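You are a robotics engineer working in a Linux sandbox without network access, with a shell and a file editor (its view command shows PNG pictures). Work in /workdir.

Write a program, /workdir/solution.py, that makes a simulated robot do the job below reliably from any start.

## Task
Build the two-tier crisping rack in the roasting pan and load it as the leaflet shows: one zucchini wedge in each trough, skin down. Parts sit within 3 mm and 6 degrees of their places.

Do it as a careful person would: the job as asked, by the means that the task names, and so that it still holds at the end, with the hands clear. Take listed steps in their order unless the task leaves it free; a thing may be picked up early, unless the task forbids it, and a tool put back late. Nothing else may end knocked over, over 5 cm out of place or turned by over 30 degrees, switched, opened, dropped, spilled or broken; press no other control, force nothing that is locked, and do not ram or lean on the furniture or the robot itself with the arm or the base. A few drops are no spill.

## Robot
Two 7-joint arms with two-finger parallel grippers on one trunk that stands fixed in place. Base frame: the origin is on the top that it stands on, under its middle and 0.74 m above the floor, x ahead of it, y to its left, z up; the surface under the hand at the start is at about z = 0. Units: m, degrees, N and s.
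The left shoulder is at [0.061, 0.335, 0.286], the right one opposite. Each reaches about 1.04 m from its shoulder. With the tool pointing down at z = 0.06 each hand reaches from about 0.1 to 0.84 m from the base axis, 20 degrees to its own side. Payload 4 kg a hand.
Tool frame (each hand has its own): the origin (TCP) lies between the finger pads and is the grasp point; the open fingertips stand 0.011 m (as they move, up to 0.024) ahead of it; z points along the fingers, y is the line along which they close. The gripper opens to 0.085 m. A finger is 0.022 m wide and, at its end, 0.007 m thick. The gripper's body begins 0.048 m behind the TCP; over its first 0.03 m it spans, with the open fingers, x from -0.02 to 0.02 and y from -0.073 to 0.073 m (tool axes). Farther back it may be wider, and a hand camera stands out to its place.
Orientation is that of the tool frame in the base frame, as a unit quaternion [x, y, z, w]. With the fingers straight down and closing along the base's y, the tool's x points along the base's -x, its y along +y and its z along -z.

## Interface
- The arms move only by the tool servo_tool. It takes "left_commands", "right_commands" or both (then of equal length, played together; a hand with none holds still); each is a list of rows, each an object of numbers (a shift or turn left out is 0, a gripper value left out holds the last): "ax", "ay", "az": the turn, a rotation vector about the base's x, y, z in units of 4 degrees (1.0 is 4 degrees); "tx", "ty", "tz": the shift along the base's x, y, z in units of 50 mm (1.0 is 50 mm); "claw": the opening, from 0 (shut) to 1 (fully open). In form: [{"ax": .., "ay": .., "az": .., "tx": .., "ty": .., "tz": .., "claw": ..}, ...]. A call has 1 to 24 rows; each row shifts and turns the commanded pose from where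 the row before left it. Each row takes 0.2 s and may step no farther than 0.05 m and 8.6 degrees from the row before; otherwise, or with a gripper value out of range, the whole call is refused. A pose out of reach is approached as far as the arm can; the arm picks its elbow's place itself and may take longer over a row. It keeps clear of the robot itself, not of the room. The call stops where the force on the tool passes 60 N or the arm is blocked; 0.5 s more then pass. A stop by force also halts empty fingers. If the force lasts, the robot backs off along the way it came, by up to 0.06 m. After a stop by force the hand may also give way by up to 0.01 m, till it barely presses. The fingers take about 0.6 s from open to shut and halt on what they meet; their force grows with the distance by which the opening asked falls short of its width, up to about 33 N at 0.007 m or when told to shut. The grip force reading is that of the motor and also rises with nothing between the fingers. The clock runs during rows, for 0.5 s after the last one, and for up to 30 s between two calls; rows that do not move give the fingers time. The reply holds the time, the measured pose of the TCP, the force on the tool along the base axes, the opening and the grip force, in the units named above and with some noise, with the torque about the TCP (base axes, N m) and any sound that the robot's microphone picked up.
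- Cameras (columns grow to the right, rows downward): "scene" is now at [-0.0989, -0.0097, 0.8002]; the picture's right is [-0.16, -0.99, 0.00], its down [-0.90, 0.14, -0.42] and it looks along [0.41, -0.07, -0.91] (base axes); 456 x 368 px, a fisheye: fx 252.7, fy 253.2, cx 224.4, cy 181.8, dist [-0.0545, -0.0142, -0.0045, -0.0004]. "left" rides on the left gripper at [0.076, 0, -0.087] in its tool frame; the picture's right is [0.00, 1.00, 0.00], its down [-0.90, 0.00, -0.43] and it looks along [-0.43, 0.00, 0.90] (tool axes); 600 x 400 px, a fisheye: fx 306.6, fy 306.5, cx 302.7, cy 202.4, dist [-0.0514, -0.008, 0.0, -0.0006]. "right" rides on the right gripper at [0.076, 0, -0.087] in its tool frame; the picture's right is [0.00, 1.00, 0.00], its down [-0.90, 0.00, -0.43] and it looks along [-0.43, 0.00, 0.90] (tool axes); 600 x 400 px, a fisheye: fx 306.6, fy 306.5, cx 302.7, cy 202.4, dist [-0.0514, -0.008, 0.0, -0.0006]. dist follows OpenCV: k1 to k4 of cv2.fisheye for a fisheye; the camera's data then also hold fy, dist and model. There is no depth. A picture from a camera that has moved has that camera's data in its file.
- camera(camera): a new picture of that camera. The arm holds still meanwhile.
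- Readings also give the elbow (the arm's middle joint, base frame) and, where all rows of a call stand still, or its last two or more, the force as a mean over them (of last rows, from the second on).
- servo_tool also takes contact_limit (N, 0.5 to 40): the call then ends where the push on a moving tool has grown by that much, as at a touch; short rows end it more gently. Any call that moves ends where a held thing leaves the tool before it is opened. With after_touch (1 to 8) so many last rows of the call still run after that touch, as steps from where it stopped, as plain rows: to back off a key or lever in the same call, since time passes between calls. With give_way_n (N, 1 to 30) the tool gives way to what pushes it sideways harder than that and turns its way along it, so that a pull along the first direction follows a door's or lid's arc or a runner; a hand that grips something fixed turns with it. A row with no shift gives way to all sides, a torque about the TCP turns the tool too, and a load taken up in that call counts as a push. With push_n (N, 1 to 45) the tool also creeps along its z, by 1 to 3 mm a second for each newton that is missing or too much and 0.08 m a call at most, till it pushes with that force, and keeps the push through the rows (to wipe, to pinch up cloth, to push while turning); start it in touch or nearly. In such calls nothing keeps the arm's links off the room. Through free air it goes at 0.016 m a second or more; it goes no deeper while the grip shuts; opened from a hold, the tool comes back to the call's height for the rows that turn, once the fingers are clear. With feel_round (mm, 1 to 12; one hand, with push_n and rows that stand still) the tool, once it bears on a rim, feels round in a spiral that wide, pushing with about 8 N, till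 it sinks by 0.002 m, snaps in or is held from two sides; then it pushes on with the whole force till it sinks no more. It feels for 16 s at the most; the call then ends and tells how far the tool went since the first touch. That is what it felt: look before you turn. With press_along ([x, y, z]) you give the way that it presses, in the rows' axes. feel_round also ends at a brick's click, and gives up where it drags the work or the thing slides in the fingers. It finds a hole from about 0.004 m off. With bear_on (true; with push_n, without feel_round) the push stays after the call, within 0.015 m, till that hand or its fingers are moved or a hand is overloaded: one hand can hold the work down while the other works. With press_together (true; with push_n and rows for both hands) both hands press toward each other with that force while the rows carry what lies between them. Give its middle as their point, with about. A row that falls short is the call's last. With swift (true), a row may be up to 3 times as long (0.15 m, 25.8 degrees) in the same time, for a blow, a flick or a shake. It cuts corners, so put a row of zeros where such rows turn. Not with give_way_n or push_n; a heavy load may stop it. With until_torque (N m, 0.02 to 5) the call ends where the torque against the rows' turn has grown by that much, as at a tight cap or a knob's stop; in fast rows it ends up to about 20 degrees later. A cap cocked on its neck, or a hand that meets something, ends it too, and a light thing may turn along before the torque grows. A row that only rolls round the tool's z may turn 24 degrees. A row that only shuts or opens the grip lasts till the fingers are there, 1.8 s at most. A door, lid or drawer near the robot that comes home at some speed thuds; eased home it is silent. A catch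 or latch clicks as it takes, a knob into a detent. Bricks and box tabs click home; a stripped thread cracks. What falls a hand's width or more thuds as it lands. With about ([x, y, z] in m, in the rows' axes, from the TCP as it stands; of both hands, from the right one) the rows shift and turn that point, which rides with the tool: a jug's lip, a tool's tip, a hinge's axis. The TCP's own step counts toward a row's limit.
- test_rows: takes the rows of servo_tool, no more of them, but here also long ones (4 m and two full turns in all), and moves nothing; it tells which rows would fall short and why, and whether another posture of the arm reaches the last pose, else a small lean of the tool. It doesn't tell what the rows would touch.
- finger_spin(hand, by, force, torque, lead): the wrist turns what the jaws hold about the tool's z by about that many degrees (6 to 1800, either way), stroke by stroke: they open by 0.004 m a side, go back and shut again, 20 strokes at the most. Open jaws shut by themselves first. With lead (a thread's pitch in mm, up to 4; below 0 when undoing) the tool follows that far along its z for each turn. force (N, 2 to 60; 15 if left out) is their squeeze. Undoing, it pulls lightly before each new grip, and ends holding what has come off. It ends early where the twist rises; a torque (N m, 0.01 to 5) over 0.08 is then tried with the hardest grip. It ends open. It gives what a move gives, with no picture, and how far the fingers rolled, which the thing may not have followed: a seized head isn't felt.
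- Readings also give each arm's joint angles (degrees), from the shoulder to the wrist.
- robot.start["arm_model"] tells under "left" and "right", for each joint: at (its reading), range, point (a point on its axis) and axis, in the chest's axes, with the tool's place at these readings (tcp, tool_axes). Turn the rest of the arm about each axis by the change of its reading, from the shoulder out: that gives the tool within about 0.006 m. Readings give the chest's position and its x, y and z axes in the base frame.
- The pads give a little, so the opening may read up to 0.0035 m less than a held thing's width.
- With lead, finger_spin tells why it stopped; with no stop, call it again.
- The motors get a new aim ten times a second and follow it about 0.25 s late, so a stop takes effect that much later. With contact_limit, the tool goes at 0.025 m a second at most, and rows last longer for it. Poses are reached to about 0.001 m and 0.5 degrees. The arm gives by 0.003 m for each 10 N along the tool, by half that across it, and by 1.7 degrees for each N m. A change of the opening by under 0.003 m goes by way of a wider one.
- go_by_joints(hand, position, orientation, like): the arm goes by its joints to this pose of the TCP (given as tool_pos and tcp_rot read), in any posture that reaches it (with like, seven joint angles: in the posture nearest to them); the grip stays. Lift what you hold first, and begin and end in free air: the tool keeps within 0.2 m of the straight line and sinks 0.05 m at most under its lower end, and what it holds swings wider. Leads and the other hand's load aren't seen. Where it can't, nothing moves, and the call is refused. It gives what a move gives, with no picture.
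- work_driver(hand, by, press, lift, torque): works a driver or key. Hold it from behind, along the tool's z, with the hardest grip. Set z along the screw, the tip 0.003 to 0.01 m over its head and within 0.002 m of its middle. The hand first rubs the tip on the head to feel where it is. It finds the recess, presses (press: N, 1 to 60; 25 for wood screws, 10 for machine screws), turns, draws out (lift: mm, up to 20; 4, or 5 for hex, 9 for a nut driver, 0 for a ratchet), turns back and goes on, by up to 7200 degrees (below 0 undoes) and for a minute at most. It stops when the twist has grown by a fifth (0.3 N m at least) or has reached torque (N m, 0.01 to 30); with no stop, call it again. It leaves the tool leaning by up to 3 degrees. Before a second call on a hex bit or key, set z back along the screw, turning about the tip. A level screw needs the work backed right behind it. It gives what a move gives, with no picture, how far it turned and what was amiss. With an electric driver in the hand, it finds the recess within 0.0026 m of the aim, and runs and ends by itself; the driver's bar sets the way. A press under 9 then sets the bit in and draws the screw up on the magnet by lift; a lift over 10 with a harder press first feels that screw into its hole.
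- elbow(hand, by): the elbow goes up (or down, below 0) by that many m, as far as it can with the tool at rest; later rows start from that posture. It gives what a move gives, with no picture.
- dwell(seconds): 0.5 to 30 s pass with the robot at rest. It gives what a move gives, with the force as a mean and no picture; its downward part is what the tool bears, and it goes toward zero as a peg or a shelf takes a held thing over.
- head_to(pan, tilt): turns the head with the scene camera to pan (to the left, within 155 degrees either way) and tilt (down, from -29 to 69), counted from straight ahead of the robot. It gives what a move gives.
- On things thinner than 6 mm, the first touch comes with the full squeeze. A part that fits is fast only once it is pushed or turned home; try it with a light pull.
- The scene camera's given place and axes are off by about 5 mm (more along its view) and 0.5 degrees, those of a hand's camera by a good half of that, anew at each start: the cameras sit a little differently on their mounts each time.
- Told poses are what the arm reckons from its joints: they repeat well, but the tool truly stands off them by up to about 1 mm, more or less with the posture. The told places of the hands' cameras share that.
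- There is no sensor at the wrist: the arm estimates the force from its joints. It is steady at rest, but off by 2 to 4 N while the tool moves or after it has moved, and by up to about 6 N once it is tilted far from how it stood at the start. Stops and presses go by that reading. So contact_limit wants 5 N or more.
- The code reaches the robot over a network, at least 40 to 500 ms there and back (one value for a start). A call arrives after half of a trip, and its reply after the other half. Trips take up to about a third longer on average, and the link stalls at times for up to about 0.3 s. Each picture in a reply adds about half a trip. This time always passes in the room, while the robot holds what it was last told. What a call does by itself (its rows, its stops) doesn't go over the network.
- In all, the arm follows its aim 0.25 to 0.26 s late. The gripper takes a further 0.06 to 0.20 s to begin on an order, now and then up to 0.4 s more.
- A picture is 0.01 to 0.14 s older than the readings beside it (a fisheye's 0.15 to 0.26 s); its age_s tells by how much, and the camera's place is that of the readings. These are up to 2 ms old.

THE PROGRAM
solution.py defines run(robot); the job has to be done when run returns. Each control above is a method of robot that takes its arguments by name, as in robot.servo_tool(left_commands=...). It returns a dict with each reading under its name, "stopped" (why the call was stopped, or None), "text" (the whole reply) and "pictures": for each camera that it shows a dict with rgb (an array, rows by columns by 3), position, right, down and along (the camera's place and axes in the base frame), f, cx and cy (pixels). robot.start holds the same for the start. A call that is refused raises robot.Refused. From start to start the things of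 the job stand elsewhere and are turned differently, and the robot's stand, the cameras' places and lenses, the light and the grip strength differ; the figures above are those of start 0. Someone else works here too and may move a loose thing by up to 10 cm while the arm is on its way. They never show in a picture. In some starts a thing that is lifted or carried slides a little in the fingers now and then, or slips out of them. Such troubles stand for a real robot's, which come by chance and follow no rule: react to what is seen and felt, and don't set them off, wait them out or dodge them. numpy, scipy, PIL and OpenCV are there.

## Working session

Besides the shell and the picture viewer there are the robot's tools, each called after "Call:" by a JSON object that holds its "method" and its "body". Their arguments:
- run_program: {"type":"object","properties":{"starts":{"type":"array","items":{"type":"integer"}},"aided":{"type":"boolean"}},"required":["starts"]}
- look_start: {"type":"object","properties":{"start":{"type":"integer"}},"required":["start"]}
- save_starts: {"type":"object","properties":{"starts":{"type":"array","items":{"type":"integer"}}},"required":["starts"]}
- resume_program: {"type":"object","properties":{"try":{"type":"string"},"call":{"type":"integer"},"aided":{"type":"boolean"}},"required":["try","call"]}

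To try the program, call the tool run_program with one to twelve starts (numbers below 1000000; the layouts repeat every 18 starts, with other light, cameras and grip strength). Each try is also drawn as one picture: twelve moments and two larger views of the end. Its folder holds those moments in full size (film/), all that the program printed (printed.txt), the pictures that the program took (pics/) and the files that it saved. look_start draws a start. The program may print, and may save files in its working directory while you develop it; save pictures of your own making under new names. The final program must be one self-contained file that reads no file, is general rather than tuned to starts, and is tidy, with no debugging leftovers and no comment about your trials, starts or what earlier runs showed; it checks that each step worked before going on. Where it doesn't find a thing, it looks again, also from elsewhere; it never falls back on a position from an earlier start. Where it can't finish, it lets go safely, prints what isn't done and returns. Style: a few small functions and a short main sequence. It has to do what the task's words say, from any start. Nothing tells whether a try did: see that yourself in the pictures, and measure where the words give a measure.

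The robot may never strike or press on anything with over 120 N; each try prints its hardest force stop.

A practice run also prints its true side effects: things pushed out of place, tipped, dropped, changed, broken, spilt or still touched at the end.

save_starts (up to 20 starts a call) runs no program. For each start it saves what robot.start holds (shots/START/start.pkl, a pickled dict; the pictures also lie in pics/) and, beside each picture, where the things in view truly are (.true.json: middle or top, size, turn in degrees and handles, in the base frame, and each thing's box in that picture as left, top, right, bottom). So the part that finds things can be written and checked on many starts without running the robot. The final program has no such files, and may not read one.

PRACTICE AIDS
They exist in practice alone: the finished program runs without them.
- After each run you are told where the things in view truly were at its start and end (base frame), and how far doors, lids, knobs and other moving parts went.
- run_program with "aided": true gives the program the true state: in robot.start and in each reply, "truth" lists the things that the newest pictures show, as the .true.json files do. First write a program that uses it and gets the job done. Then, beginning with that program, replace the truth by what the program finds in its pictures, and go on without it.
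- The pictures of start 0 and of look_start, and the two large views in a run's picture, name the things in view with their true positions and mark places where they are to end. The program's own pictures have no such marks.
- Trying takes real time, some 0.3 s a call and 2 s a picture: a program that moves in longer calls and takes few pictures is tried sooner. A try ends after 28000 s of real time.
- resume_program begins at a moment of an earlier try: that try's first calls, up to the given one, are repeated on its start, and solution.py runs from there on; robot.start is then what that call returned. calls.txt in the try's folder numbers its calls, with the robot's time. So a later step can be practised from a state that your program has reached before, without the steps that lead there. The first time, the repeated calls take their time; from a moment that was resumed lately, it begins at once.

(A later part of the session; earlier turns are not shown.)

```bash
cd /workdir && cat src/d_find.py src/e_scene.py
```

```text
# ---------------------------------------------------------------- finding things

MAT_COLOUR = np.array([115, 145, 165])


def calibrate(pictures, mount):
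    """A hand camera's true mount, from its own finger pads, and its colour gain, from the mat."""
    views = [View(picture, mount) for picture in pictures]
    colours, blue = (np.concatenate([getattr(v, k)[(v.clear > 0) & (v.grey > 50)] for v in views]) for k in ("colour", "blue"))
    gain = MAT_COLOUR / np.median(colours[blue > np.percentile(blue, 92) - 5], axis=0)
    view = View({**pictures[0], "rgb": np.max([picture["rgb"] for picture in pictures], axis=0)}, mount, gain)
    grey, view.grey = view.grey, np.minimum(view.grey, 90)
    pads, _ = fit([view], PADS, pose(p=HAND_CAMERA), [0.004] * 3 + [0.3] * 3, (20, 14, 10, 6, 4))
    view.grey = grey
    pads, share = fit([view], PADS, pads, [0.004] * 3 + [0.2] * 3, (3, 2, 2))
    return pose(p=HAND_CAMERA) @ inv(pads) @ mount, gain, share


def plane(area, z, cell):
    """A grid of points at one height over an area (lowest and highest x, y)."""
    xs, ys = (np.arange(low, high, cell) for low, high in np.transpose(area))
    return np.stack(np.broadcast_arrays(xs[:, None], ys[None], float(z)), -1)


def direction(x, y, sign):
    """An edge's direction as a complex number; without a sign, opposite directions count alike."""
    return (x + 1j * y) ** (1 if sign else 2)


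def edge_map(views, model, points, cell):
    """The edge directions that the views agree on at these points."""
    total, count = np.zeros(points.shape[:2], np.complex64), np.full(points.shape[:2], 0.5, np.float32)
    for view in views:
        uv, ray = view.project(points), view.camera[:3, 3] - points
        weight = np.clip(4 * ray[..., 2] / np.linalg.norm(ray, axis=2) - 2.2, 0, 1) * (sample(view.clear, uv) > 0.99)
        image = cv2.GaussianBlur(sample(getattr(view, model.channel), uv), (0, 0), model.blur / cell)
        slope = direction(*np.gradient(np.atleast_3d(image), axis=(0, 1)), model.sign).sum(2)
        total, count = total + weight * slope / (abs(slope) + direction(model.contrast, 0, model.sign).real), count + weight
    return (model.sign or 1) * total / count


def search(views, model, area, poses, count):
    """The best few matches for the model's outline from above, anywhere in the area, in one of these poses."""
    cell, maps, scores = 1.5 * model.blur, {}, []
    for T in poses:
        edges = model.edges(apply(inv(T), (0, 0, 10)))
        places, outward = apply(T, edges[:, :3]), unit(edges[:, 6:] @ T[:2, :3].T)
        z = round(np.median(places[:, 2]), 3)
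        points = plane(area, z, cell)
        if z not in maps:
            maps[z] = edge_map(views, model, points, cell)
        cells = np.int32(np.round(places[:, :2] / cell))
        middle = abs(cells).max()
        kernel = np.zeros((2 * middle + 1,) * 2, complex)
        np.add.at(kernel, tuple((cells + middle).T), direction(*outward.T, model.sign) / len(cells))
        scores.append(sum(cv2.filter2D(np.float32(part(maps[z])), -1, part(kernel).copy(), borderType=cv2.BORDER_CONSTANT)
                          for part in (np.real, np.imag)))
    best, which = np.max(scores, axis=0), np.argmax(scores, axis=0)
    found = []
    for _ in range(count):
        i, j = np.unravel_index(best.argmax(), best.shape)
        found.append((shift(*points[i, j, :2]) @ poses[which[i, j]], float(best[i, j])))
        cv2.circle(best, (int(j), int(i)), int(0.018 / cell), -1, -1)
    return found


class Thing:
    """A thing on the mat; with a base (another thing or an arm) it moves along with that."""

    def __init__(self, model, T, share=0.0):
        self.model, self.local, self.share, self.base = model, T, share, None

    @property
    def pose(self):
        return self.base.pose @ self.local if self.base else self.local

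    def put(self, T, base):
        self.base, self.local = base, inv(base.pose) @ T if base else T

    def balls(self):
        return moved(self.pose, self.model.balls)

    def overlaps(self, others):
        return any(clearance(self.balls(), other.balls()) < -0.005 for other in others)


def refine(views, model, T, freedom):
    """Fits to all views and closely to the last; where that agrees poorly, also from poses round T."""
    def attempt(start):
        return fit(views[-1:], model, fit(views, model, start, freedom)[0], (0.0005,) * 3 + (0.1,) * 3, (2, 2))

    best = attempt(T)
    if best[1] < 0.7:
        loose = np.diag(np.r_[freedom[:3], np.radians(freedom[3:])])[np.array(freedom) > [0.001] * 3 + [1] * 3]
        other = max((attempt(T @ nudge(k * axis)) for axis in loose for k in (-2, 2, -4.5, 4.5)), key=lambda found: found[1])
        if other[1] > best[1] + 0.15:
            return other
    return best


def find(views, model, area, poses, count, marker=None):
    """Likely things of one model; a marker is a part of it that is easier to search for."""
    found = []
    for T, _ in search(views, marker or model, area, poses, count):
        near = sorted(views, key=lambda view: apart(view.camera, T))[:7]
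        if marker is HANDLE:
            T, _ = fit(near, HANDLE, T, (0.003, 0.003, 0.004, 0.05, 0.05, 3), (5, 3, 2))
        for reaches in ((9, 6, 4), (5, 3, 2, 2)):
            T, share = fit(near, model, T, model.freedom, reaches)
        found.append(Thing(model, T, share))
    return found


def resting(heights, step, span=180, tipped=np.eye(4)):
    return [upright(Z * z, yaw) @ tipped for z in heights for yaw in range(-span // 2, span // 2, step)]


def find_parts(views, model, area):
    """Likely trays, posts or wedges, in every way that they can lie."""
    if model is TRAY:
        return [tray for z in (0.008, 0.035, 0.066) for tray in find(views, TRAY, area, resting([z], 5), 6, HANDLE)]
    if model is POST:
        return (find(views, POST, area, [shift(z=0.037), shift(z=0.049)], 20, CAP) +
                find(views, POST, area, resting((0.0095, 0.022, 0.042), 8, tipped=pose(rot(Y, 90))), 20, SHINE))
    on_side = pose(rot(X, 90 + WEDGE_HALF_ANGLE)) @ shift(z=-WEDGE_RADIUS)
    return (find(views, WEDGE, area, resting((0.002, 0.016, 0.076), 10), 22) +
            find(views, WEDGE, area, resting((0.002, 0.016, 0.076), 10, 360, shift(y=-0.0145) @ on_side), 16))


def patches(views, area, channel, least):
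    """Grid points where most views from above show this much of a colour, each with its distance from the patch's edge."""
    points = plane(area, 0.005, 0.004)
    votes = np.zeros(points.shape[:2])
    for view in views:
        uv = view.project(points)
        usable = (sample(view.clear, uv) > 0.99) & (unit(view.camera[:3, 3] - points)[..., 2] > 0.75)
        votes += usable * np.where(sample(getattr(view, channel), uv) > least, 1, -2)
    mask = np.pad(cv2.morphologyEx(np.uint8(votes > 0), cv2.MORPH_OPEN, np.ones((6, 6), np.uint8)), 1)
    points[..., 2] = 0.004 * cv2.distanceTransform(mask, cv2.DIST_L2, 3)[1:-1, 1:-1]
    return points[::2, ::2][points[::2, ::2, 2] > 0]


def find_cloth(views, area):
    """Balls over heaps of cloth and other reddish clutter, taken to rise from their edges."""
    x, y, inside = patches(views, area, "red", 16).T
    return np.c_[x, y, np.minimum(1.1 * inside - 0.008, 0.105), np.full(len(x), 0.005)]


def find_mat(picture):
    """The y of the mat's right and left edge, from the head camera's picture of the strip round the robot."""
    view = View(picture, camera_pose(picture))
    points = plane([(-0.06, -1.2), (0.06, 1.2)], 0, 0.004)
    uv = view.project(points)
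    blue = sample(cv2.GaussianBlur(view.blue, (0, 0), 1), uv)
    seen = (sample(view.clear, uv) > 0.99) & (sample(view.colour, uv)[..., 2] > 40)
    mat = cv2.morphologyEx(np.uint8(seen & (blue > np.percentile(blue[seen], 80) - 7)), cv2.MORPH_OPEN, np.ones((7, 7)))
    ys = points[0, mat.any(0), 1]
    return ys.min(), ys.max()
```

```bash
cd /workdir && cat src/f_arm.py src/g_plan.py
```

```text
# ---------------------------------------------------------------- the arms

TRAVEL_HEIGHT = 0.23


class Trouble(Exception):
    """A step did not go as planned."""


def steps(start, end, length=0.03, angle=6):
    """Poses on the straight way from start to end."""
    count = 1 + int(max(np.linalg.norm((end - start)[:3, 3]) / length, angle_between(start, end) / angle))
    return [between(start, end, (k + 1) / count) for k in range(count)]


class Arm:
    def __init__(self, robot, hand):
        self.robot, self.hand = robot, hand
        self.read(robot.start)
        self.taken = None  # the part in the fingers, the pose it had and the tool's pose then
        self.mount, self.gain = inv(self.pose) @ camera_pose(robot.start["pictures"][hand]), None

    def read(self, reply):
        self.pose = pose(Rotation.from_quat(reply[self.hand + "_tcp_rot"]).as_matrix(), reply[self.hand + "_tool_pos"])
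        self.opening, self.stopped = min(reply[self.hand + "_grip_width"], FULL_OPENING), reply.get("stopped")

    def balls(self):
        return np.r_[moved(self.pose, hand_balls(FULL_OPENING)), arm_at(self.hand, solve_arm(self.hand, self.pose))[1]]

    def rows(self, path):
        return [dict(zip(("tx", "ty", "tz", "ax", "ay", "az"), np.r_[(b - a)[:3, 3] / 0.05, rotation_between(a, b) / 4].tolist()))
                for a, b in zip([self.pose] + path, path)]

    def servo(self, rows, **options):
        for k in range(0, len(rows), 24):
            self.read(self.robot.servo_tool(**{self.hand + "_commands": rows[k:k + 24]}, **options))
            if self.stopped:
                break

    def check_at(self, T, tolerance):
        if self.stopped or np.linalg.norm((self.pose - T)[:3, 3]) > tolerance:
            raise Trouble(f"the {self.hand} hand did not get there: {self.stopped or 'it fell short'}")

    def slide(self, T, length=0.03):
        """Moves the tool along a straight line."""
        self.servo(self.rows(steps(self.pose, T, length)))
        self.check_at(T, 0.006)

    def sweep(self, T):
        """Moves the tool in an arc that keeps the arm's posture, without dipping."""
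        a, b = solve_arm(self.hand, self.pose), solve_arm(self.hand, T)
        shares = np.linspace(0, 1, 2 + int(max(abs(b - a).max() / 3, apart(self.pose, T) / 0.025)))[1:]
        path = [at_height(arm_at(self.hand, a + (b - a) * k)[0], between(self.pose, T, k)[2, 3]) for k in shares[:-1]] + [T]
        self.servo(self.rows([step for p, q in zip([self.pose] + path, path) for step in steps(p, q, 0.04, 8)]))
        self.check_at(T, 0.01)

    def go(self, T):
        """Moves by the joints to a pose in free air and takes the elbow-up posture there."""
        q, s = solve_arm(self.hand, T).tolist(), SIDE[self.hand]
        try:
            self.read(self.robot.go_by_joints(hand=self.hand, position=T[:3, 3].tolist(),
                                              orientation=Rotation.from_matrix(T[:3, :3]).as_quat().tolist(),
                                              like=[-s * q[0], q[1], 0, q[2], s * q[3], q[4], s * q[5]]))
        except self.robot.Refused:
            self.sweep(T)
        self.check_at(T, 0.01)

    def rise(self, z=TRAVEL_HEIGHT):
        """Lifts the tool to this height, at first straight up."""
        if self.pose[2, 3] < z - 0.01:
            clear = shift(z=min(0.05, z - self.pose[2, 3])) @ self.pose
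            top = overhead(self.hand, self.pose, z)
            self.servo(self.rows(steps(self.pose, clear, 0.012) + steps(clear, top)))
            self.check_at(top, 0.02)

    def lower(self, T, beyond):
        """Moves down to T and a little beyond, gently at the end, unless it touches; returns how far above T it ended."""
        near = between(T, self.pose, 0.007 / max(self.pose[2, 3] - T[2, 3], 0.007))
        for end, length in ((near, 0.005), (shift(z=-beyond) @ T, 0.0015)):
            self.servo(self.rows(steps(self.pose, end, length)), contact_limit=6)
            if self.stopped:
                break
        return self.pose[2, 3] - T[2, 3]

    def grip(self, opening):
        self.servo([{"claw": opening / FULL_OPENING}, {}])

    def snap(self):
        self.read(self.robot.dwell(seconds=0.5))
        return self.robot.camera(camera=self.hand)["pictures"][self.hand], self.pose, self.opening

    def view(self, picture, tool, opening):
        view = View(picture, tool @ self.mount, self.gain)
        view.hide(moved(tool, np.r_[finger_balls(opening), hand_balls(opening)]))
        view.clear[int(0.91 * len(view.clear)):] = 0
        return view

    def look(self):
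        return self.view(*self.snap())

    def tour(self, poses):
        """Views from all these poses; the first tour also calibrates the camera."""
        shots = []
        self.rise()
        self.grip(FULL_OPENING)
        for T in (T for T in poses if joint_margin(solve_arm(self.hand, T)) > 0):
            self.go(T)
            shots.append(self.snap())
        if self.gain is None:
            self.mount, self.gain, _ = calibrate([picture for picture, _, _ in shots], self.mount)
        return [self.view(*shot) for shot in shots]


# ---------------------------------------------------------------- choosing hand, part and grip

Grip = namedtuple("Grip", "width opening squeeze release hover")
Move = namedtuple("Move", "cost arm part turned grasp seat placed")
Shove = namedtuple("Shove", "cost arm part grip grasp way")

GRIPS = {"tray": Grip(0.012, 0.022, 0, 0.018, 0.05),
         "post": Grip(0.019, 0.028, 0, 0.027, 0.07),
         "wedge": Grip(0.031, 0.036, 0.0262, 0.033, 0.055)}
NO_MOVE = Move(np.inf, *[None] * 6)


def fixed_grip(opening):
    return Grip(opening, opening, opening, opening, 0.055)


def cheapest(options):
    return min(options, key=lambda option: option[0])


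def symmetries(model):
    """The turns that leave a part as it is."""
    if model is POST:
        return [pose(rot(X, flip) @ rot(Z, yaw)) for flip in (0, 180) for yaw in range(0, 360, 30)]
    return [pose(rot(Z, yaw)) for yaw in (0, 180)]


def tips_at(point, width, lean, deeper):
    """The tool pose whose fingertips reach this much deeper than the point."""
    return pointing_down(point, 0, lean) @ shift(z=deeper - fingertip(width))


def down_to(depth, lean):
    """How deep leaning fingertips go for their lower corners to reach this depth."""
    return (depth - 0.01 * abs(np.sin(np.radians(lean)))) / np.cos(np.radians(lean))


def grasps(model):
    """Tool poses in the part's frame, each with a cost for being less than ideal."""
    width = GRIPS[model.name].width
    if model is TRAY:
        return [(tips_at((0, 0, 0.036), width, lean, 0.012), (lean / 25) ** 2) for lean in (0, -10, 10, -20, 20)]
    if model is WEDGE:
        return [(tips_at((x, 0, 0), width, lean, down_to(0, lean)), (x / 0.04) ** 2 + (x / 0.035) ** 4 + (lean / 14) ** 2)
                for x in np.arange(-0.04, 0.041, 0.01) for lean in (0, -7, 7, -14, 14, -21, 21)]
    return ([(tips_at((0, 0, 0.003), width, lean, 0.015), (lean / 45) ** 2) for lean in (0, -15, 15, -30, 30)] +
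            [(tips_at((0, 0, 0), width, s * (90 - lean), down_to(0.0075, lean)), 1.5) for s in SIGNS for lean in (45, 32, 0)])


def wedge_touches(x, z, opening):
    """Tool poses that bring the fingertips to this point over a wedge's middle line."""
    return [upright((x, 0, z), yaw) @ tips_at((0, 0, 0), opening, lean, down_to(0, lean))
            for yaw in (0, 180) for lean in ((0, -10, 10, -20, 20, -30, 30) if x == 0 else (0,))]


def squared(thing):
    """A part's pose as it rests: not under the table, and a post upright or with its y axis level."""
    T = shift(z=max(0, -0.001 - lowest(thing.balls()))) @ thing.pose
    if thing.model is POST and tilt_of(T) < 30:
        return upright(T[:3, 3], 0)
    if thing.model is POST:
        across = unit(np.cross(Z, T[:3, 2]))
        return pose(np.c_[np.cross(across, T[:3, 2]), across, T[:3, 2]], T[:3, 3])
    return T


def effort(cell, arm, tool, opening, obstacles, slack=0.0):
    """A cost for bringing the tool down to this pose, infinite where it can't be done."""
    if tool[2, 2] > -0.45:
        return np.inf
    q = solve_arm(arm.hand, tool)
    margin = min(joint_margin(q), joint_margin(solve_arm(arm.hand, shift(z=0.06) @ tool))) + 700 * slack
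    if margin < 0:
        return np.inf
    fingers, hand = moved(tool, finger_balls(opening)), moved(tool, hand_balls(opening))
    links = arm_at(arm.hand, q)[1]
    body = np.r_[hand, links]
    finger_gap = clearance(fingers, obstacles, 0.1) + slack
    body_gap = slack + min(clearance(body, obstacles, 0.1), clearance(hand, np.r_[arm_base(arm.hand), links[:7]]),
                           lowest(hand) - 0.02, (body[:, 1] - body[:, 3]).min() - cell.right_edge - 0.01)
    if finger_gap < -0.001 or body_gap < 0.001 or lowest(fingers) < -0.005:
        return np.inf
    return (3 * np.exp(-finger_gap / 0.002) + 3 * np.exp(-body_gap / 0.008) + 2 * np.exp(-margin / 5) +
            0.3 * (q[5] / 160) ** 2 + 0.3 * (tilt_of(tool) / 45) ** 2)


def best_pick(cell, arm, part, grasp, obstacles, like):
    """The cost and the part's turned pose for the easiest way to take it with this grasp."""
    options = [(np.inf, None)]
    for T in (squared(part) @ S for S in symmetries(part.model)):
        tool = T @ grasp
        change = 0 if like is None else angle_between(like, tool)
        if change < 35:
            failures = sum(apart(tool, failed) < 0.012 and angle_between(tool, failed) < 25 for failed in cell.failed_picks)
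            cost = effort(cell, arm, tool, GRIPS[part.model.name].opening, obstacles, 0 if like is None else 0.001)
            options.append((cost + 2 * failures + change / 30, T))
    return cheapest(options)


def best_place(cell, arm, seats, grasp, obstacles, slack=0.0):
    """The cost, the seat and the part's turn for the easiest way to set it down with this grasp."""
    model = seats[0].model
    return cheapest((effort(cell, arm, seat.tool(S @ grasp), GRIPS[model.name].release, obstacles, slack) + 0.01 * k, seat, S)
                    for k, seat in enumerate(seats) for S in symmetries(model))


def plan(cell, arms, parts, seats, like=None):
    """The easiest move of one of these parts to one of these seats; with like, the tool is turned about like that."""
    best = NO_MOVE
    for arm in arms:
        round_seats = cell.obstacles(arm, parts if len(parts) == 1 else [])
        round_parts = [cell.obstacles(arm, [part]) for part in parts]
        for grasp, penalty in sorted(grasps(seats[0].model), key=lambda option: option[1]):
            if penalty < best.cost:
                place_cost, seat, placed = best_place(cell, arm, seats, grasp, round_seats)
                for part, obstacles in zip(parts, round_parts):
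                    if penalty + place_cost < best.cost:
                        pick_cost, turned = best_pick(cell, arm, part, grasp, obstacles, like)
                        if penalty + place_cost + pick_cost < best.cost:
                            best = Move(penalty + place_cost + pick_cost, arm, part, turned, grasp, seat, placed)
    return best


def plan_detour(cell, part, seats):
    """A move to a bare spot of the mat; with seats, to one from which the part can then be brought there."""
    for spot in cell.bare_spots(part):
        move = plan(cell, cell.arms, [part], [spot])
        if move.arm and (not seats or plan(cell, cell.arms, [Thing(part.model, spot.pose)], seats).cost < 6):
            return move
    return NO_MOVE


def plan_shove(cell, part, grip, tools, way):
    """The easiest way to slide a part where it lies; the tool poses and the way are in the part's frame."""
    start = squared(part)
    return cheapest(Shove(sum(effort(cell, arm, T @ tool, grip.opening, obstacles) for T in (start, start @ way)) / 4,
                          arm, part, grip, tool, way)
                    for arm in cell.arms for obstacles in [cell.obstacles(arm, [part])] for tool in tools)


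def plan_freeing(cell, part, seats):
    """The best small sideways shove of a hemmed-in wedge, with the cost of then taking it included."""
    start, local, options = squared(part), part.local, [NO_MOVE]
    others = np.vstack([cell.cloth] + [thing.balls() for thing in cell.things if thing is not part])
    least = min(clearance(moved(start, WEDGE.balls), others), 0.002) - 0.0005
    for y, yaw in product((-0.03, -0.019, -0.012, -0.006, 0.006, 0.012, 0.019, 0.03), (0, -12, 12)):
        way = upright((0, y, 0), yaw)
        if all(clearance(moved(T, WEDGE.balls), others) > least for T in steps(start, start @ way, 0.005)):
            shove = plan_shove(cell, part, fixed_grip(0.016), wedge_touches(0, 0.014, 0.016), way)
            part.local = start @ way
            then = plan(cell, cell.arms, [part], seats[:1])
            part.local = local
            options.append(shove._replace(cost=1 + shove.cost + 20 * abs(y) + abs(yaw) / 25 + then.cost))
    return cheapest(options)


def plan_next(cell, seats):
    """What to do next toward filling these seats; a part that has strayed into the pan goes first."""
    model = seats[0].model
    strays = [part for part in cell.loose() if cell.over_pan(part)]
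    parts = [max(strays, key=lambda part: part.pose[2, 3])] if strays else [p for p in cell.loose() if p.model is model]
    if not parts:
        raise Trouble(f"no loose {model.name} was found")
    if len(strays) > 1 or parts[0].model is not model:
        return plan_detour(cell, parts[0], None)
    options = [plan(cell, cell.arms, parts, seats)]
    if model is WEDGE and options[0].cost > 4.5:
        options += [plan_freeing(cell, part, seats) for part in parts]
    if cheapest(options).cost == np.inf:
        options += [plan_detour(cell, part, seats) for part in parts]
    return cheapest(options)


def plan_correction(cell, seat):
    """A shove that brings a seated tray or wedge nearer to its place, where one can."""
    way = inv(seat.error())
    x, y, z = way[:3, 3]
    if seat.model is TRAY and abs(z) < 0.003:
        tools = [S @ grasps(TRAY)[0][0] for S in symmetries(TRAY)]
        return plan_shove(cell, seat.part, GRIPS["tray"], tools, upright((x, y, 0), yaw_of(way)))
    if seat.model is WEDGE and abs(x) > 0.0015:
        behind = wedge_touches(-np.sign(x) * (WEDGE_LENGTH / 2 + 0.015), 0.016, 0)
        return plan_shove(cell, seat.part, fixed_grip(0), behind, shift(x + np.sign(x) * 0.004))
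    if seat.model is WEDGE:
        return plan_shove(cell, seat.part, fixed_grip(0.023), [way @ tool for tool in wedge_touches(0, 0.009, 0.023)], np.eye(4))
    return NO_MOVE
```

```bash
cd /workdir && cat src/h_cell.py src/i_job.py
```

```text
# ---------------------------------------------------------------- what is known of the mat

class Seat:
    """The place of one part, given in the frame of the part in another seat; the part comes in rolled by roll."""

    def __init__(self, model, name, base=None, offset=np.eye(4), roll=0):
        self.model, self.name, self.base, self.offset, self.roll = model, name, base, offset, roll
        self.part, self.corrections = None, 0

    @property
    def pose(self):
        return self.base.part.pose @ self.offset if self.base else self.offset

    def tool(self, grasp):
        """The tool's pose for setting down a part held with this grasp; fingertips stay just above a trough's flanks."""
        T = self.pose @ pose(rot(X, self.roll)) @ grasp
        if self.model is WEDGE and self.base:
            return shift(z=max(0, self.pose[2, 3] + TROUGH_DEPTH - lowest(moved(T, finger_balls(0.031))))) @ T
        return T

    def above(self, T, height):
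        """A pose moved back along the way in."""
        return shift(*rot(self.pose[:3, 0], self.roll) @ Z * height) @ T

    def error(self, part=None):
        """A part's pose in the frame of its place, which is turned the same way round."""
        return min((S @ inv(self.pose) @ (part or self.part).pose for S in symmetries(self.model)), key=lambda T: -T.trace())

    def misfit(self, part=None):
        """How far a part is off, as a share of the 3 mm and 6 degrees allowed."""
        off = self.error(part)
        return max(np.linalg.norm(off[:3, 3]) / 0.003, (tilt_of(off) if self.model is POST else angle_between(np.eye(4), off)) / 6)

    def take(self, part, T):
        part.put(T, self.base and self.base.part)
        self.part = part


def rack_stages(pan):
    """The seats in the order of the leaflet; wedges beside a tray's handle come in leaning away from it."""
    lower = Seat(TRAY, "lower tray", pan, shift(z=PAN_FLOOR))
    upper = Seat(TRAY, "upper tray", lower, shift(z=TRAY_HEIGHT + POST_BODY))
    posts = [Seat(POST, "post", lower, shift(x, y, TRAY_HEIGHT + POST_BODY / 2)) for x, y in SOCKETS]
    below, above = ([Seat(WEDGE, f"wedge on the {tray.name}", tray, shift(0, y, TROUGH_FLOOR), -5 * np.sign(y) * (abs(y) < 0.05))
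                     for y in TROUGHS] for tray in (lower, upper))
    return [[lower], below, posts, [upper], above]


LEAST_SHARE = {"tray": 0.33, "post": 0.45, "wedge": 0.4, "roasting pan": 0.3, "platter": 0.3}


class Cell:
    def __init__(self, robot):
        self.arms = [Arm(robot, hand) for hand in SIDE]
        robot.head_to(pan=0, tilt=68)
        self.right_edge, self.left_edge = find_mat(robot.camera(camera="scene")["pictures"]["scene"])
        root = Seat(PAN, "roasting pan")
        self.pan = root.part = Thing(PAN, np.eye(4))
        self.stages = rack_stages(root)
        self.seats = sum(self.stages, [])
        self.things, self.cloth, self.bare = [], np.zeros((0, 4)), np.zeros((0, 3))
        self.failed_picks, self.doubts, self.tours = [], [], 0

    def parking(self, arm):
        return pointing_down((0.27, np.clip(0.6 * SIDE[arm.hand], self.right_edge + 0.17, self.left_edge), 0.33), 0)

    def park(self, but=None):
        for arm in sorted(self.arms, key=lambda arm: -SIDE[arm.hand] * arm.pose[1, 3]):
            if arm is not but and not np.allclose(arm.pose, self.parking(arm), atol=0.02):
                arm.rise()
                arm.go(self.parking(arm))

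    def obstacles(self, arm, but):
        other, = [other for other in self.arms if other is not arm]
        parked = self.parking(other)
        return np.vstack([MAST, self.cloth, arm_base(other.hand), moved(parked, hand_balls(FULL_OPENING)),
                          arm_at(other.hand, solve_arm(other.hand, parked))[1]] +
                         [thing.balls() for thing in self.things if thing not in but])

    def loose(self):
        return [thing for thing in self.things if thing.model.name in GRIPS and not thing.base]

    def over_pan(self, part):
        return (abs(apply(inv(self.pan.pose), part.balls()[:, :3])[:, :2]) < (0.068, 0.137)).all(1).any()

    def next_seats(self):
        """The empty seats of the first stage that isn't complete."""
        return next(filter(None, ([seat for seat in stage if not seat.part] for stage in self.stages)), [])

    def top_seats(self):
        """The topmost tray's seat and the filled seats on it."""
        trays = [seat for seat in self.seats if seat.model is TRAY and seat.part][-1:]
        return trays + [seat for seat in self.seats if seat.part and seat.base in trays]

    def vacate(self, seat):
        for above in self.seats:
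            if above.base is seat and above.part:
                self.vacate(above)
        seat.part.put(seat.part.pose, None)
        seat.part = None

    def bare_spots(self, part):
        """Some seats on the bare mat with room for this part, nearest first."""
        roomy = self.bare[self.bare[:, 2] > 0.025, :2]
        others = np.vstack([thing.balls() for thing in self.things if thing is not part])
        ways = resting([0], 30) if part.model is not POST else [shift(z=0.037)] + resting([POST_RADIUS], 30, 180, pose(rot(Y, 90)))
        spots = (shift(*xy) @ way for xy in sorted(roomy[::13], key=lambda xy: np.hypot(*(xy - part.pose[:2, 3]))) for way in ways)
        return islice((Seat(part.model, "spare spot", None, T) for T in spots for balls in [moved(T, part.model.balls)]
                       if cdist(balls[:, :2], roomy).min(1).max() < 0.008 and clearance(balls, others) > 0.025), 60)

    def update(self, thing, views, freedom=None):
        """Fits a thing to these views, with its load and what is held masked; tells whether the last view shows it."""
        covers = [other for other in self.things if other is not thing and other.base and
                  (other.base in self.arms or thing in (other.base, other.base.base))]
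        model = SHADED_WEDGE if thing.model is WEDGE and thing.base in self.arms else thing.model
        T, thing.share = refine([view.without(covers) for view in views], model, thing.pose, freedom or model.freedom)
        if thing.share > LEAST_SHARE[model.name]:
            thing.put(T, thing.base)
        return thing.share > LEAST_SHARE[model.name]

    def tour(self):
        """Views of the whole mat from both hand cameras, from other places than the last time."""
        views, ys = [], np.linspace(self.right_edge + 0.2, self.left_edge - 0.2, 8 + self.tours % 3)
        self.tours += 1
        for arm in self.arms:
            self.park(but=arm)
            s = SIDE[arm.hand]
            own = sorted(ys[s * ys > -0.05], key=lambda y: -s * y)
            spots = [(0.26, y, 0.25) for y in own] + [(0.43, y - s * 0.07, 0.25) for y in own[::-1]]
            views += arm.tour([pointing_down(spot, -90 * s) for spot in spots])
        return views

    def merit(self, part):
        """How well a found part agrees with the pictures, less for an unlikely pose or where a closer look saw none."""
        doubts = sum(apart(part.pose, T) < 0.015 for T in self.doubts)
        return part.share - 0.1 * doubts - 0.15 * (part.model is WEDGE and tilt_of(part.pose) > 35)

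    def identify(self, views):
        """Finds the pan and all loose parts anew; seated parts stay with the pan."""
        area = [(0.03, self.right_edge + 0.02), (0.6, self.left_edge - 0.02)]
        pan, platter, leaflet = (find(views, model, area, resting([0], 3, span), 1)[0]
                                 for model, span in ((PAN, 180), (PLATTER, 180), (LEAFLET, 90)))
        if pan.share < LEAST_SHARE[PAN.name]:
            raise Trouble("the roasting pan was not found")
        self.pan.put(min((pan.pose @ S for S in symmetries(PAN)), key=partial(angle_between, self.pan.pose)), None)
        self.things = [self.pan, platter, leaflet] + [seat.part for seat in self.seats if seat.part]
        self.cloth, self.bare = find_cloth(views, area), patches(views, area, "blue", 10)
        for model in (TRAY, WEDGE, POST):
            for part in sorted(find_parts(views, model, area), key=self.merit, reverse=True):
                x, y, _ = apply(inv(leaflet.pose), part.pose[:3, 3])
                missing = sum(thing.model is model for thing in self.things) < sum(seat.model is model for seat in self.seats)
                printed = x > -0.005 and abs(y) < 0.23
                if missing and not printed and self.merit(part) > LEAST_SHARE[model.name] and not part.overlaps(self.things):
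                    self.things.append(part)

    def survey(self):
        """Looks over the whole mat; a part that lies close to an empty seat counts as seated."""
        self.identify(self.tour())
        for seat, part in product(self.seats, self.loose()):
            if seat.base.part and not seat.part and part.model is seat.model and seat.misfit(part) < 3.5:
                seat.take(part, part.pose)


# ---------------------------------------------------------------- moving one part

IN_HAND = {"tray": (0.003, 0.0005, 0.003, 1, 3, 0.4), "post": (0.003, 0.0005, 0.003, 1, 3, 0.01),
           "wedge": (0.003, 0.0005, 0.003, 2.5, 3, 0.4)}
SEATED = {"tray": (0.002, 0.002, 0.0007, 0.3, 0.3, 1), "post": (0.001, 0.001, 0.001, 2, 2, 0.01),
          "wedge": (0.003, 0.001, 0.0007, 5, 1, 2)}
CARRY_HEIGHT = 0.135
PLACE_HOVER = 0.04


def find_again(cell, part, views):
    if not cell.update(part, views):
        cell.doubts.append(part.pose)
        raise Trouble(f"the {part.model.name} is not where it was")


def approach(cell, arm, part, grip, aim):
    """Comes to hover over a part and measures it on the way; aim() tells where the tool is to go."""
    cell.park(but=arm)
    arm.rise()
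    arm.go(overhead(arm.hand, shift(z=grip.hover) @ aim() @ shift(z=-0.08), TRAVEL_HEIGHT))
    arm.grip(FULL_OPENING)
    views = [arm.look()]
    for thing in cell.things:
        reach = {PLATTER.name: 0.2, WEDGE.name: 0.11, POST.name: 0.11}.get(thing.model.name, 0)
        if thing is not part and not thing.base and apart(thing.pose, part.pose) < reach:
            cell.update(thing, views)
    find_again(cell, part, views)
    arm.grip(grip.opening)
    arm.slide(shift(z=grip.hover) @ aim())
    find_again(cell, part, views + [arm.look()])
    tool = aim()
    arm.slide(shift(z=grip.hover - 0.005) @ tool)
    return tool


def check_held(cell, arm, part, views=()):
    name = part.model.name
    if abs(arm.opening - GRIPS[name].width) > 0.003 or (views and not cell.update(part, views, IN_HAND[name])):
        raise Trouble(f"the {name} slipped in the fingers")


def pick_up(cell, move):
    """Takes the part, choosing the grip anew with each closer look; returns the move as it then stands."""
    arm, part, grip = move.arm, move.part, GRIPS[move.part.model.name]

    def aim():
        nonlocal move
        move = plan(cell, [arm], [part], [move.seat], move.turned @ move.grasp)
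        if not move.arm:
            raise Trouble(f"there is no room to take the {part.model.name}")
        return move.turned @ move.grasp

    tool = approach(cell, arm, part, grip, aim)
    cell.failed_picks.append(tool)
    if arm.lower(tool, 0.002) > 0.003:
        raise Trouble(f"the fingers landed on something beside the {part.model.name}")
    arm.grip(grip.squeeze)
    check_held(cell, arm, part)
    part.put(move.turned, arm)
    arm.taken = part, move.turned, arm.pose
    arm.rise(CARRY_HEIGHT + arm.pose[2, 3] - lowest(part.balls()))
    check_held(cell, arm, part)
    cell.failed_picks.pop()
    return move


def carry(arm, part, tool):
    """Brings a held part to high above the tool pose and a little behind it, where the camera sees past it."""
    height = CARRY_HEIGHT + tool[2, 3] - lowest(moved(tool @ part.local, part.model.balls))
    arm.rise(height)
    arm.sweep(overhead(arm.hand, tool @ shift(x=-0.04), height))


def set_down(cell, move):
    """Carries the part to its seat, measuring both on the way, and lets go once it is down."""
    arm, part, seat = move.arm, move.part, move.seat
    guide = seat.base and (cell.pan if seat.model is TRAY else seat.base.part)

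    def tool():
        return seat.tool(move.placed @ inv(part.local))

    def measure(views):
        check_held(cell, arm, part, views[-1:])
        if guide and not cell.update(guide, views):
            raise Trouble(f"the {guide.model.name} is not where it was")
        if effort(cell, arm, tool(), GRIPS[part.model.name].release, cell.obstacles(arm, [part]), 0.003) == np.inf:
            raise Trouble(f"the {part.model.name} has slid too far in the fingers")

    carry(arm, part, tool())
    views = [arm.look()]
    measure(views)
    for _ in range(3):
        arm.slide(seat.above(tool(), PLACE_HOVER))
        measure(views + [arm.look()])
        arm.slide(seat.above(tool(), PLACE_HOVER - 0.005))
        if arm.lower(tool(), 0 if part.model is WEDGE else 0.003) < 0.003:
            break
        arm.slide(seat.above(arm.pose, 0.02), 0.01)
    else:
        raise Trouble(f"the {part.model.name} would not go into its place")
    arm.grip(GRIPS[part.model.name].release)
    seat.take(part, seat.pose)
    arm.taken = None
    arm.slide(seat.above(arm.pose, 0.07), 0.012)


def check_seated(cell, seat, views):
    if not cell.update(seat.part, views, SEATED[seat.model.name]):
        cell.vacate(seat)
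        raise Trouble(f"the {seat.name} is not in its place")


def transfer(cell, move):
    move = pick_up(cell, move)
    set_down(cell, move)
    if move.seat.base:
        move.arm.grip(FULL_OPENING)
        views = [move.arm.look()]
        if move.seat.model is not TRAY:
            cell.update(move.seat.base.part, views)
        check_seated(cell, move.seat, views)


def push(cell, shove):
    """Slides a part where it lies, by its handle, astride its ridge or from behind."""
    arm, part, grip = shove.arm, shove.part, shove.grip
    tool = approach(cell, arm, part, grip, lambda: squared(part) @ shove.grasp)
    start = squared(part)
    if arm.lower(tool, 0.001) > 0.005:
        raise Trouble(f"the fingers landed on something beside the {part.model.name}")
    if arm.stopped:
        arm.slide(shift(z=0.0015) @ arm.pose)
    arm.grip(grip.squeeze)
    end = shift(z=arm.pose[2, 3] - tool[2, 3]) @ start @ shove.way @ shove.grasp
    arm.servo(arm.rows(steps(arm.pose, end, 0.002, 2)), contact_limit=10)
    arm.grip(grip.release)
    part.put(start @ shove.way, part.base)
    arm.slide(shift(z=0.07) @ arm.pose, 0.012)
    arm.grip(FULL_OPENING)
    find_again(cell, part, [arm.look()])


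def put_back(cell, arm, part, origin, tool):
    """Returns a held part to where it was taken from, the same way up if the hand has room for that."""
    if effort(cell, arm, origin @ inv(part.local), GRIPS[part.model.name].release, cell.obstacles(arm, [part]), 0.003) < np.inf:
        tool = origin @ inv(part.local)
    carry(arm, part, tool)
    arm.slide(shift(z=0.06) @ tool)
    arm.lower(tool, 0.003)


def let_go(cell):
    """Empties both hands and lifts them clear."""
    for arm in cell.arms:
        if arm.taken and arm.opening > GRIPS[arm.taken[0].model.name].squeeze + 0.0015:
            put_back(cell, arm, *arm.taken)
        arm.grip(min(arm.opening + 0.006, FULL_OPENING))
        arm.taken, cell.things = None, [thing for thing in cell.things if thing.base is not arm]
        arm.rise()


# ---------------------------------------------------------------- the job

MOST_SETBACKS, MOST_MOVES, MOST_CORRECTIONS = 12, 36, 3
GOOD_FIT = 0.6


def inspect(cell):
    """Measures the pan, the topmost tray and its load from above."""
    seats = cell.top_seats()
    ways = [[seats[0].pose @ pointing_down((0, y, 0.16), yaw) for y in (-0.05, 0.05)] for yaw in (0, 180)]
    _, arm, tools = cheapest((sum(effort(cell, arm, T, FULL_OPENING, cell.obstacles(arm, [])) for T in tools) +
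                              apart(arm.pose, tools[0]), arm, tools) for arm in cell.arms for tools in ways)
    cell.park(but=arm)
    arm.rise()
    arm.grip(FULL_OPENING)
    arm.go(overhead(arm.hand, tools[0], TRAVEL_HEIGHT))
    views = []
    for T in tools:
        arm.slide(T)
        views.append(arm.look())
    find_again(cell, cell.pan, views)
    for seat in seats:
        check_seated(cell, seat, sorted(views, key=lambda view: -apart(view.camera, seat.pose)))


def straighten(cell):
    """Corrects the seated parts that are in view till all sit well; one that can't be shoved is to be set anew."""
    while cell.top_seats():
        inspect(cell)
        poor = [seat for seat in cell.top_seats() if seat.misfit() > GOOD_FIT and seat.corrections < MOST_CORRECTIONS]
        if not poor:
            return
        seat = poor[0]
        seat.corrections += 1
        shove = plan_correction(cell, seat)
        if shove.cost < np.inf:
            push(cell, shove)
        elif not any(above.part for above in cell.seats if above.base is seat) and seat.model is not WEDGE:
            return cell.vacate(seat)


def build(cell):
    cell.survey()
    straighten(cell)
    for _ in range(MOST_MOVES):
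        seats = cell.next_seats()
        if not seats:
            return
        step = plan_next(cell, seats)
        if step.cost == np.inf:
            raise Trouble(f"no {seats[0].model.name} can be taken")
        (push if isinstance(step, Shove) else transfer)(cell, step)
        if all(seat.part for seat in seats):
            straighten(cell)
    raise Trouble("the rack is taking too many moves")


def attempt(step, cell):
    try:
        step(cell)
    except Trouble as trouble:
        print(f"Setback: {trouble}.")
        return False
    return True


def report(cell):
    undone = [f"a {seat.name} is {'out of place' if seat.part else 'missing'}" for seat in cell.seats
              if not seat.part or seat.misfit() > 1]
    print("Not done: " + "; ".join(undone) + "." if undone else "The rack is built and loaded.")


def run(robot):
    cell = Cell(robot)
    for _ in range(MOST_SETBACKS):
        if attempt(build, cell):
            break
        attempt(let_go, cell)
    attempt(Cell.park, cell)
    report(cell)
```

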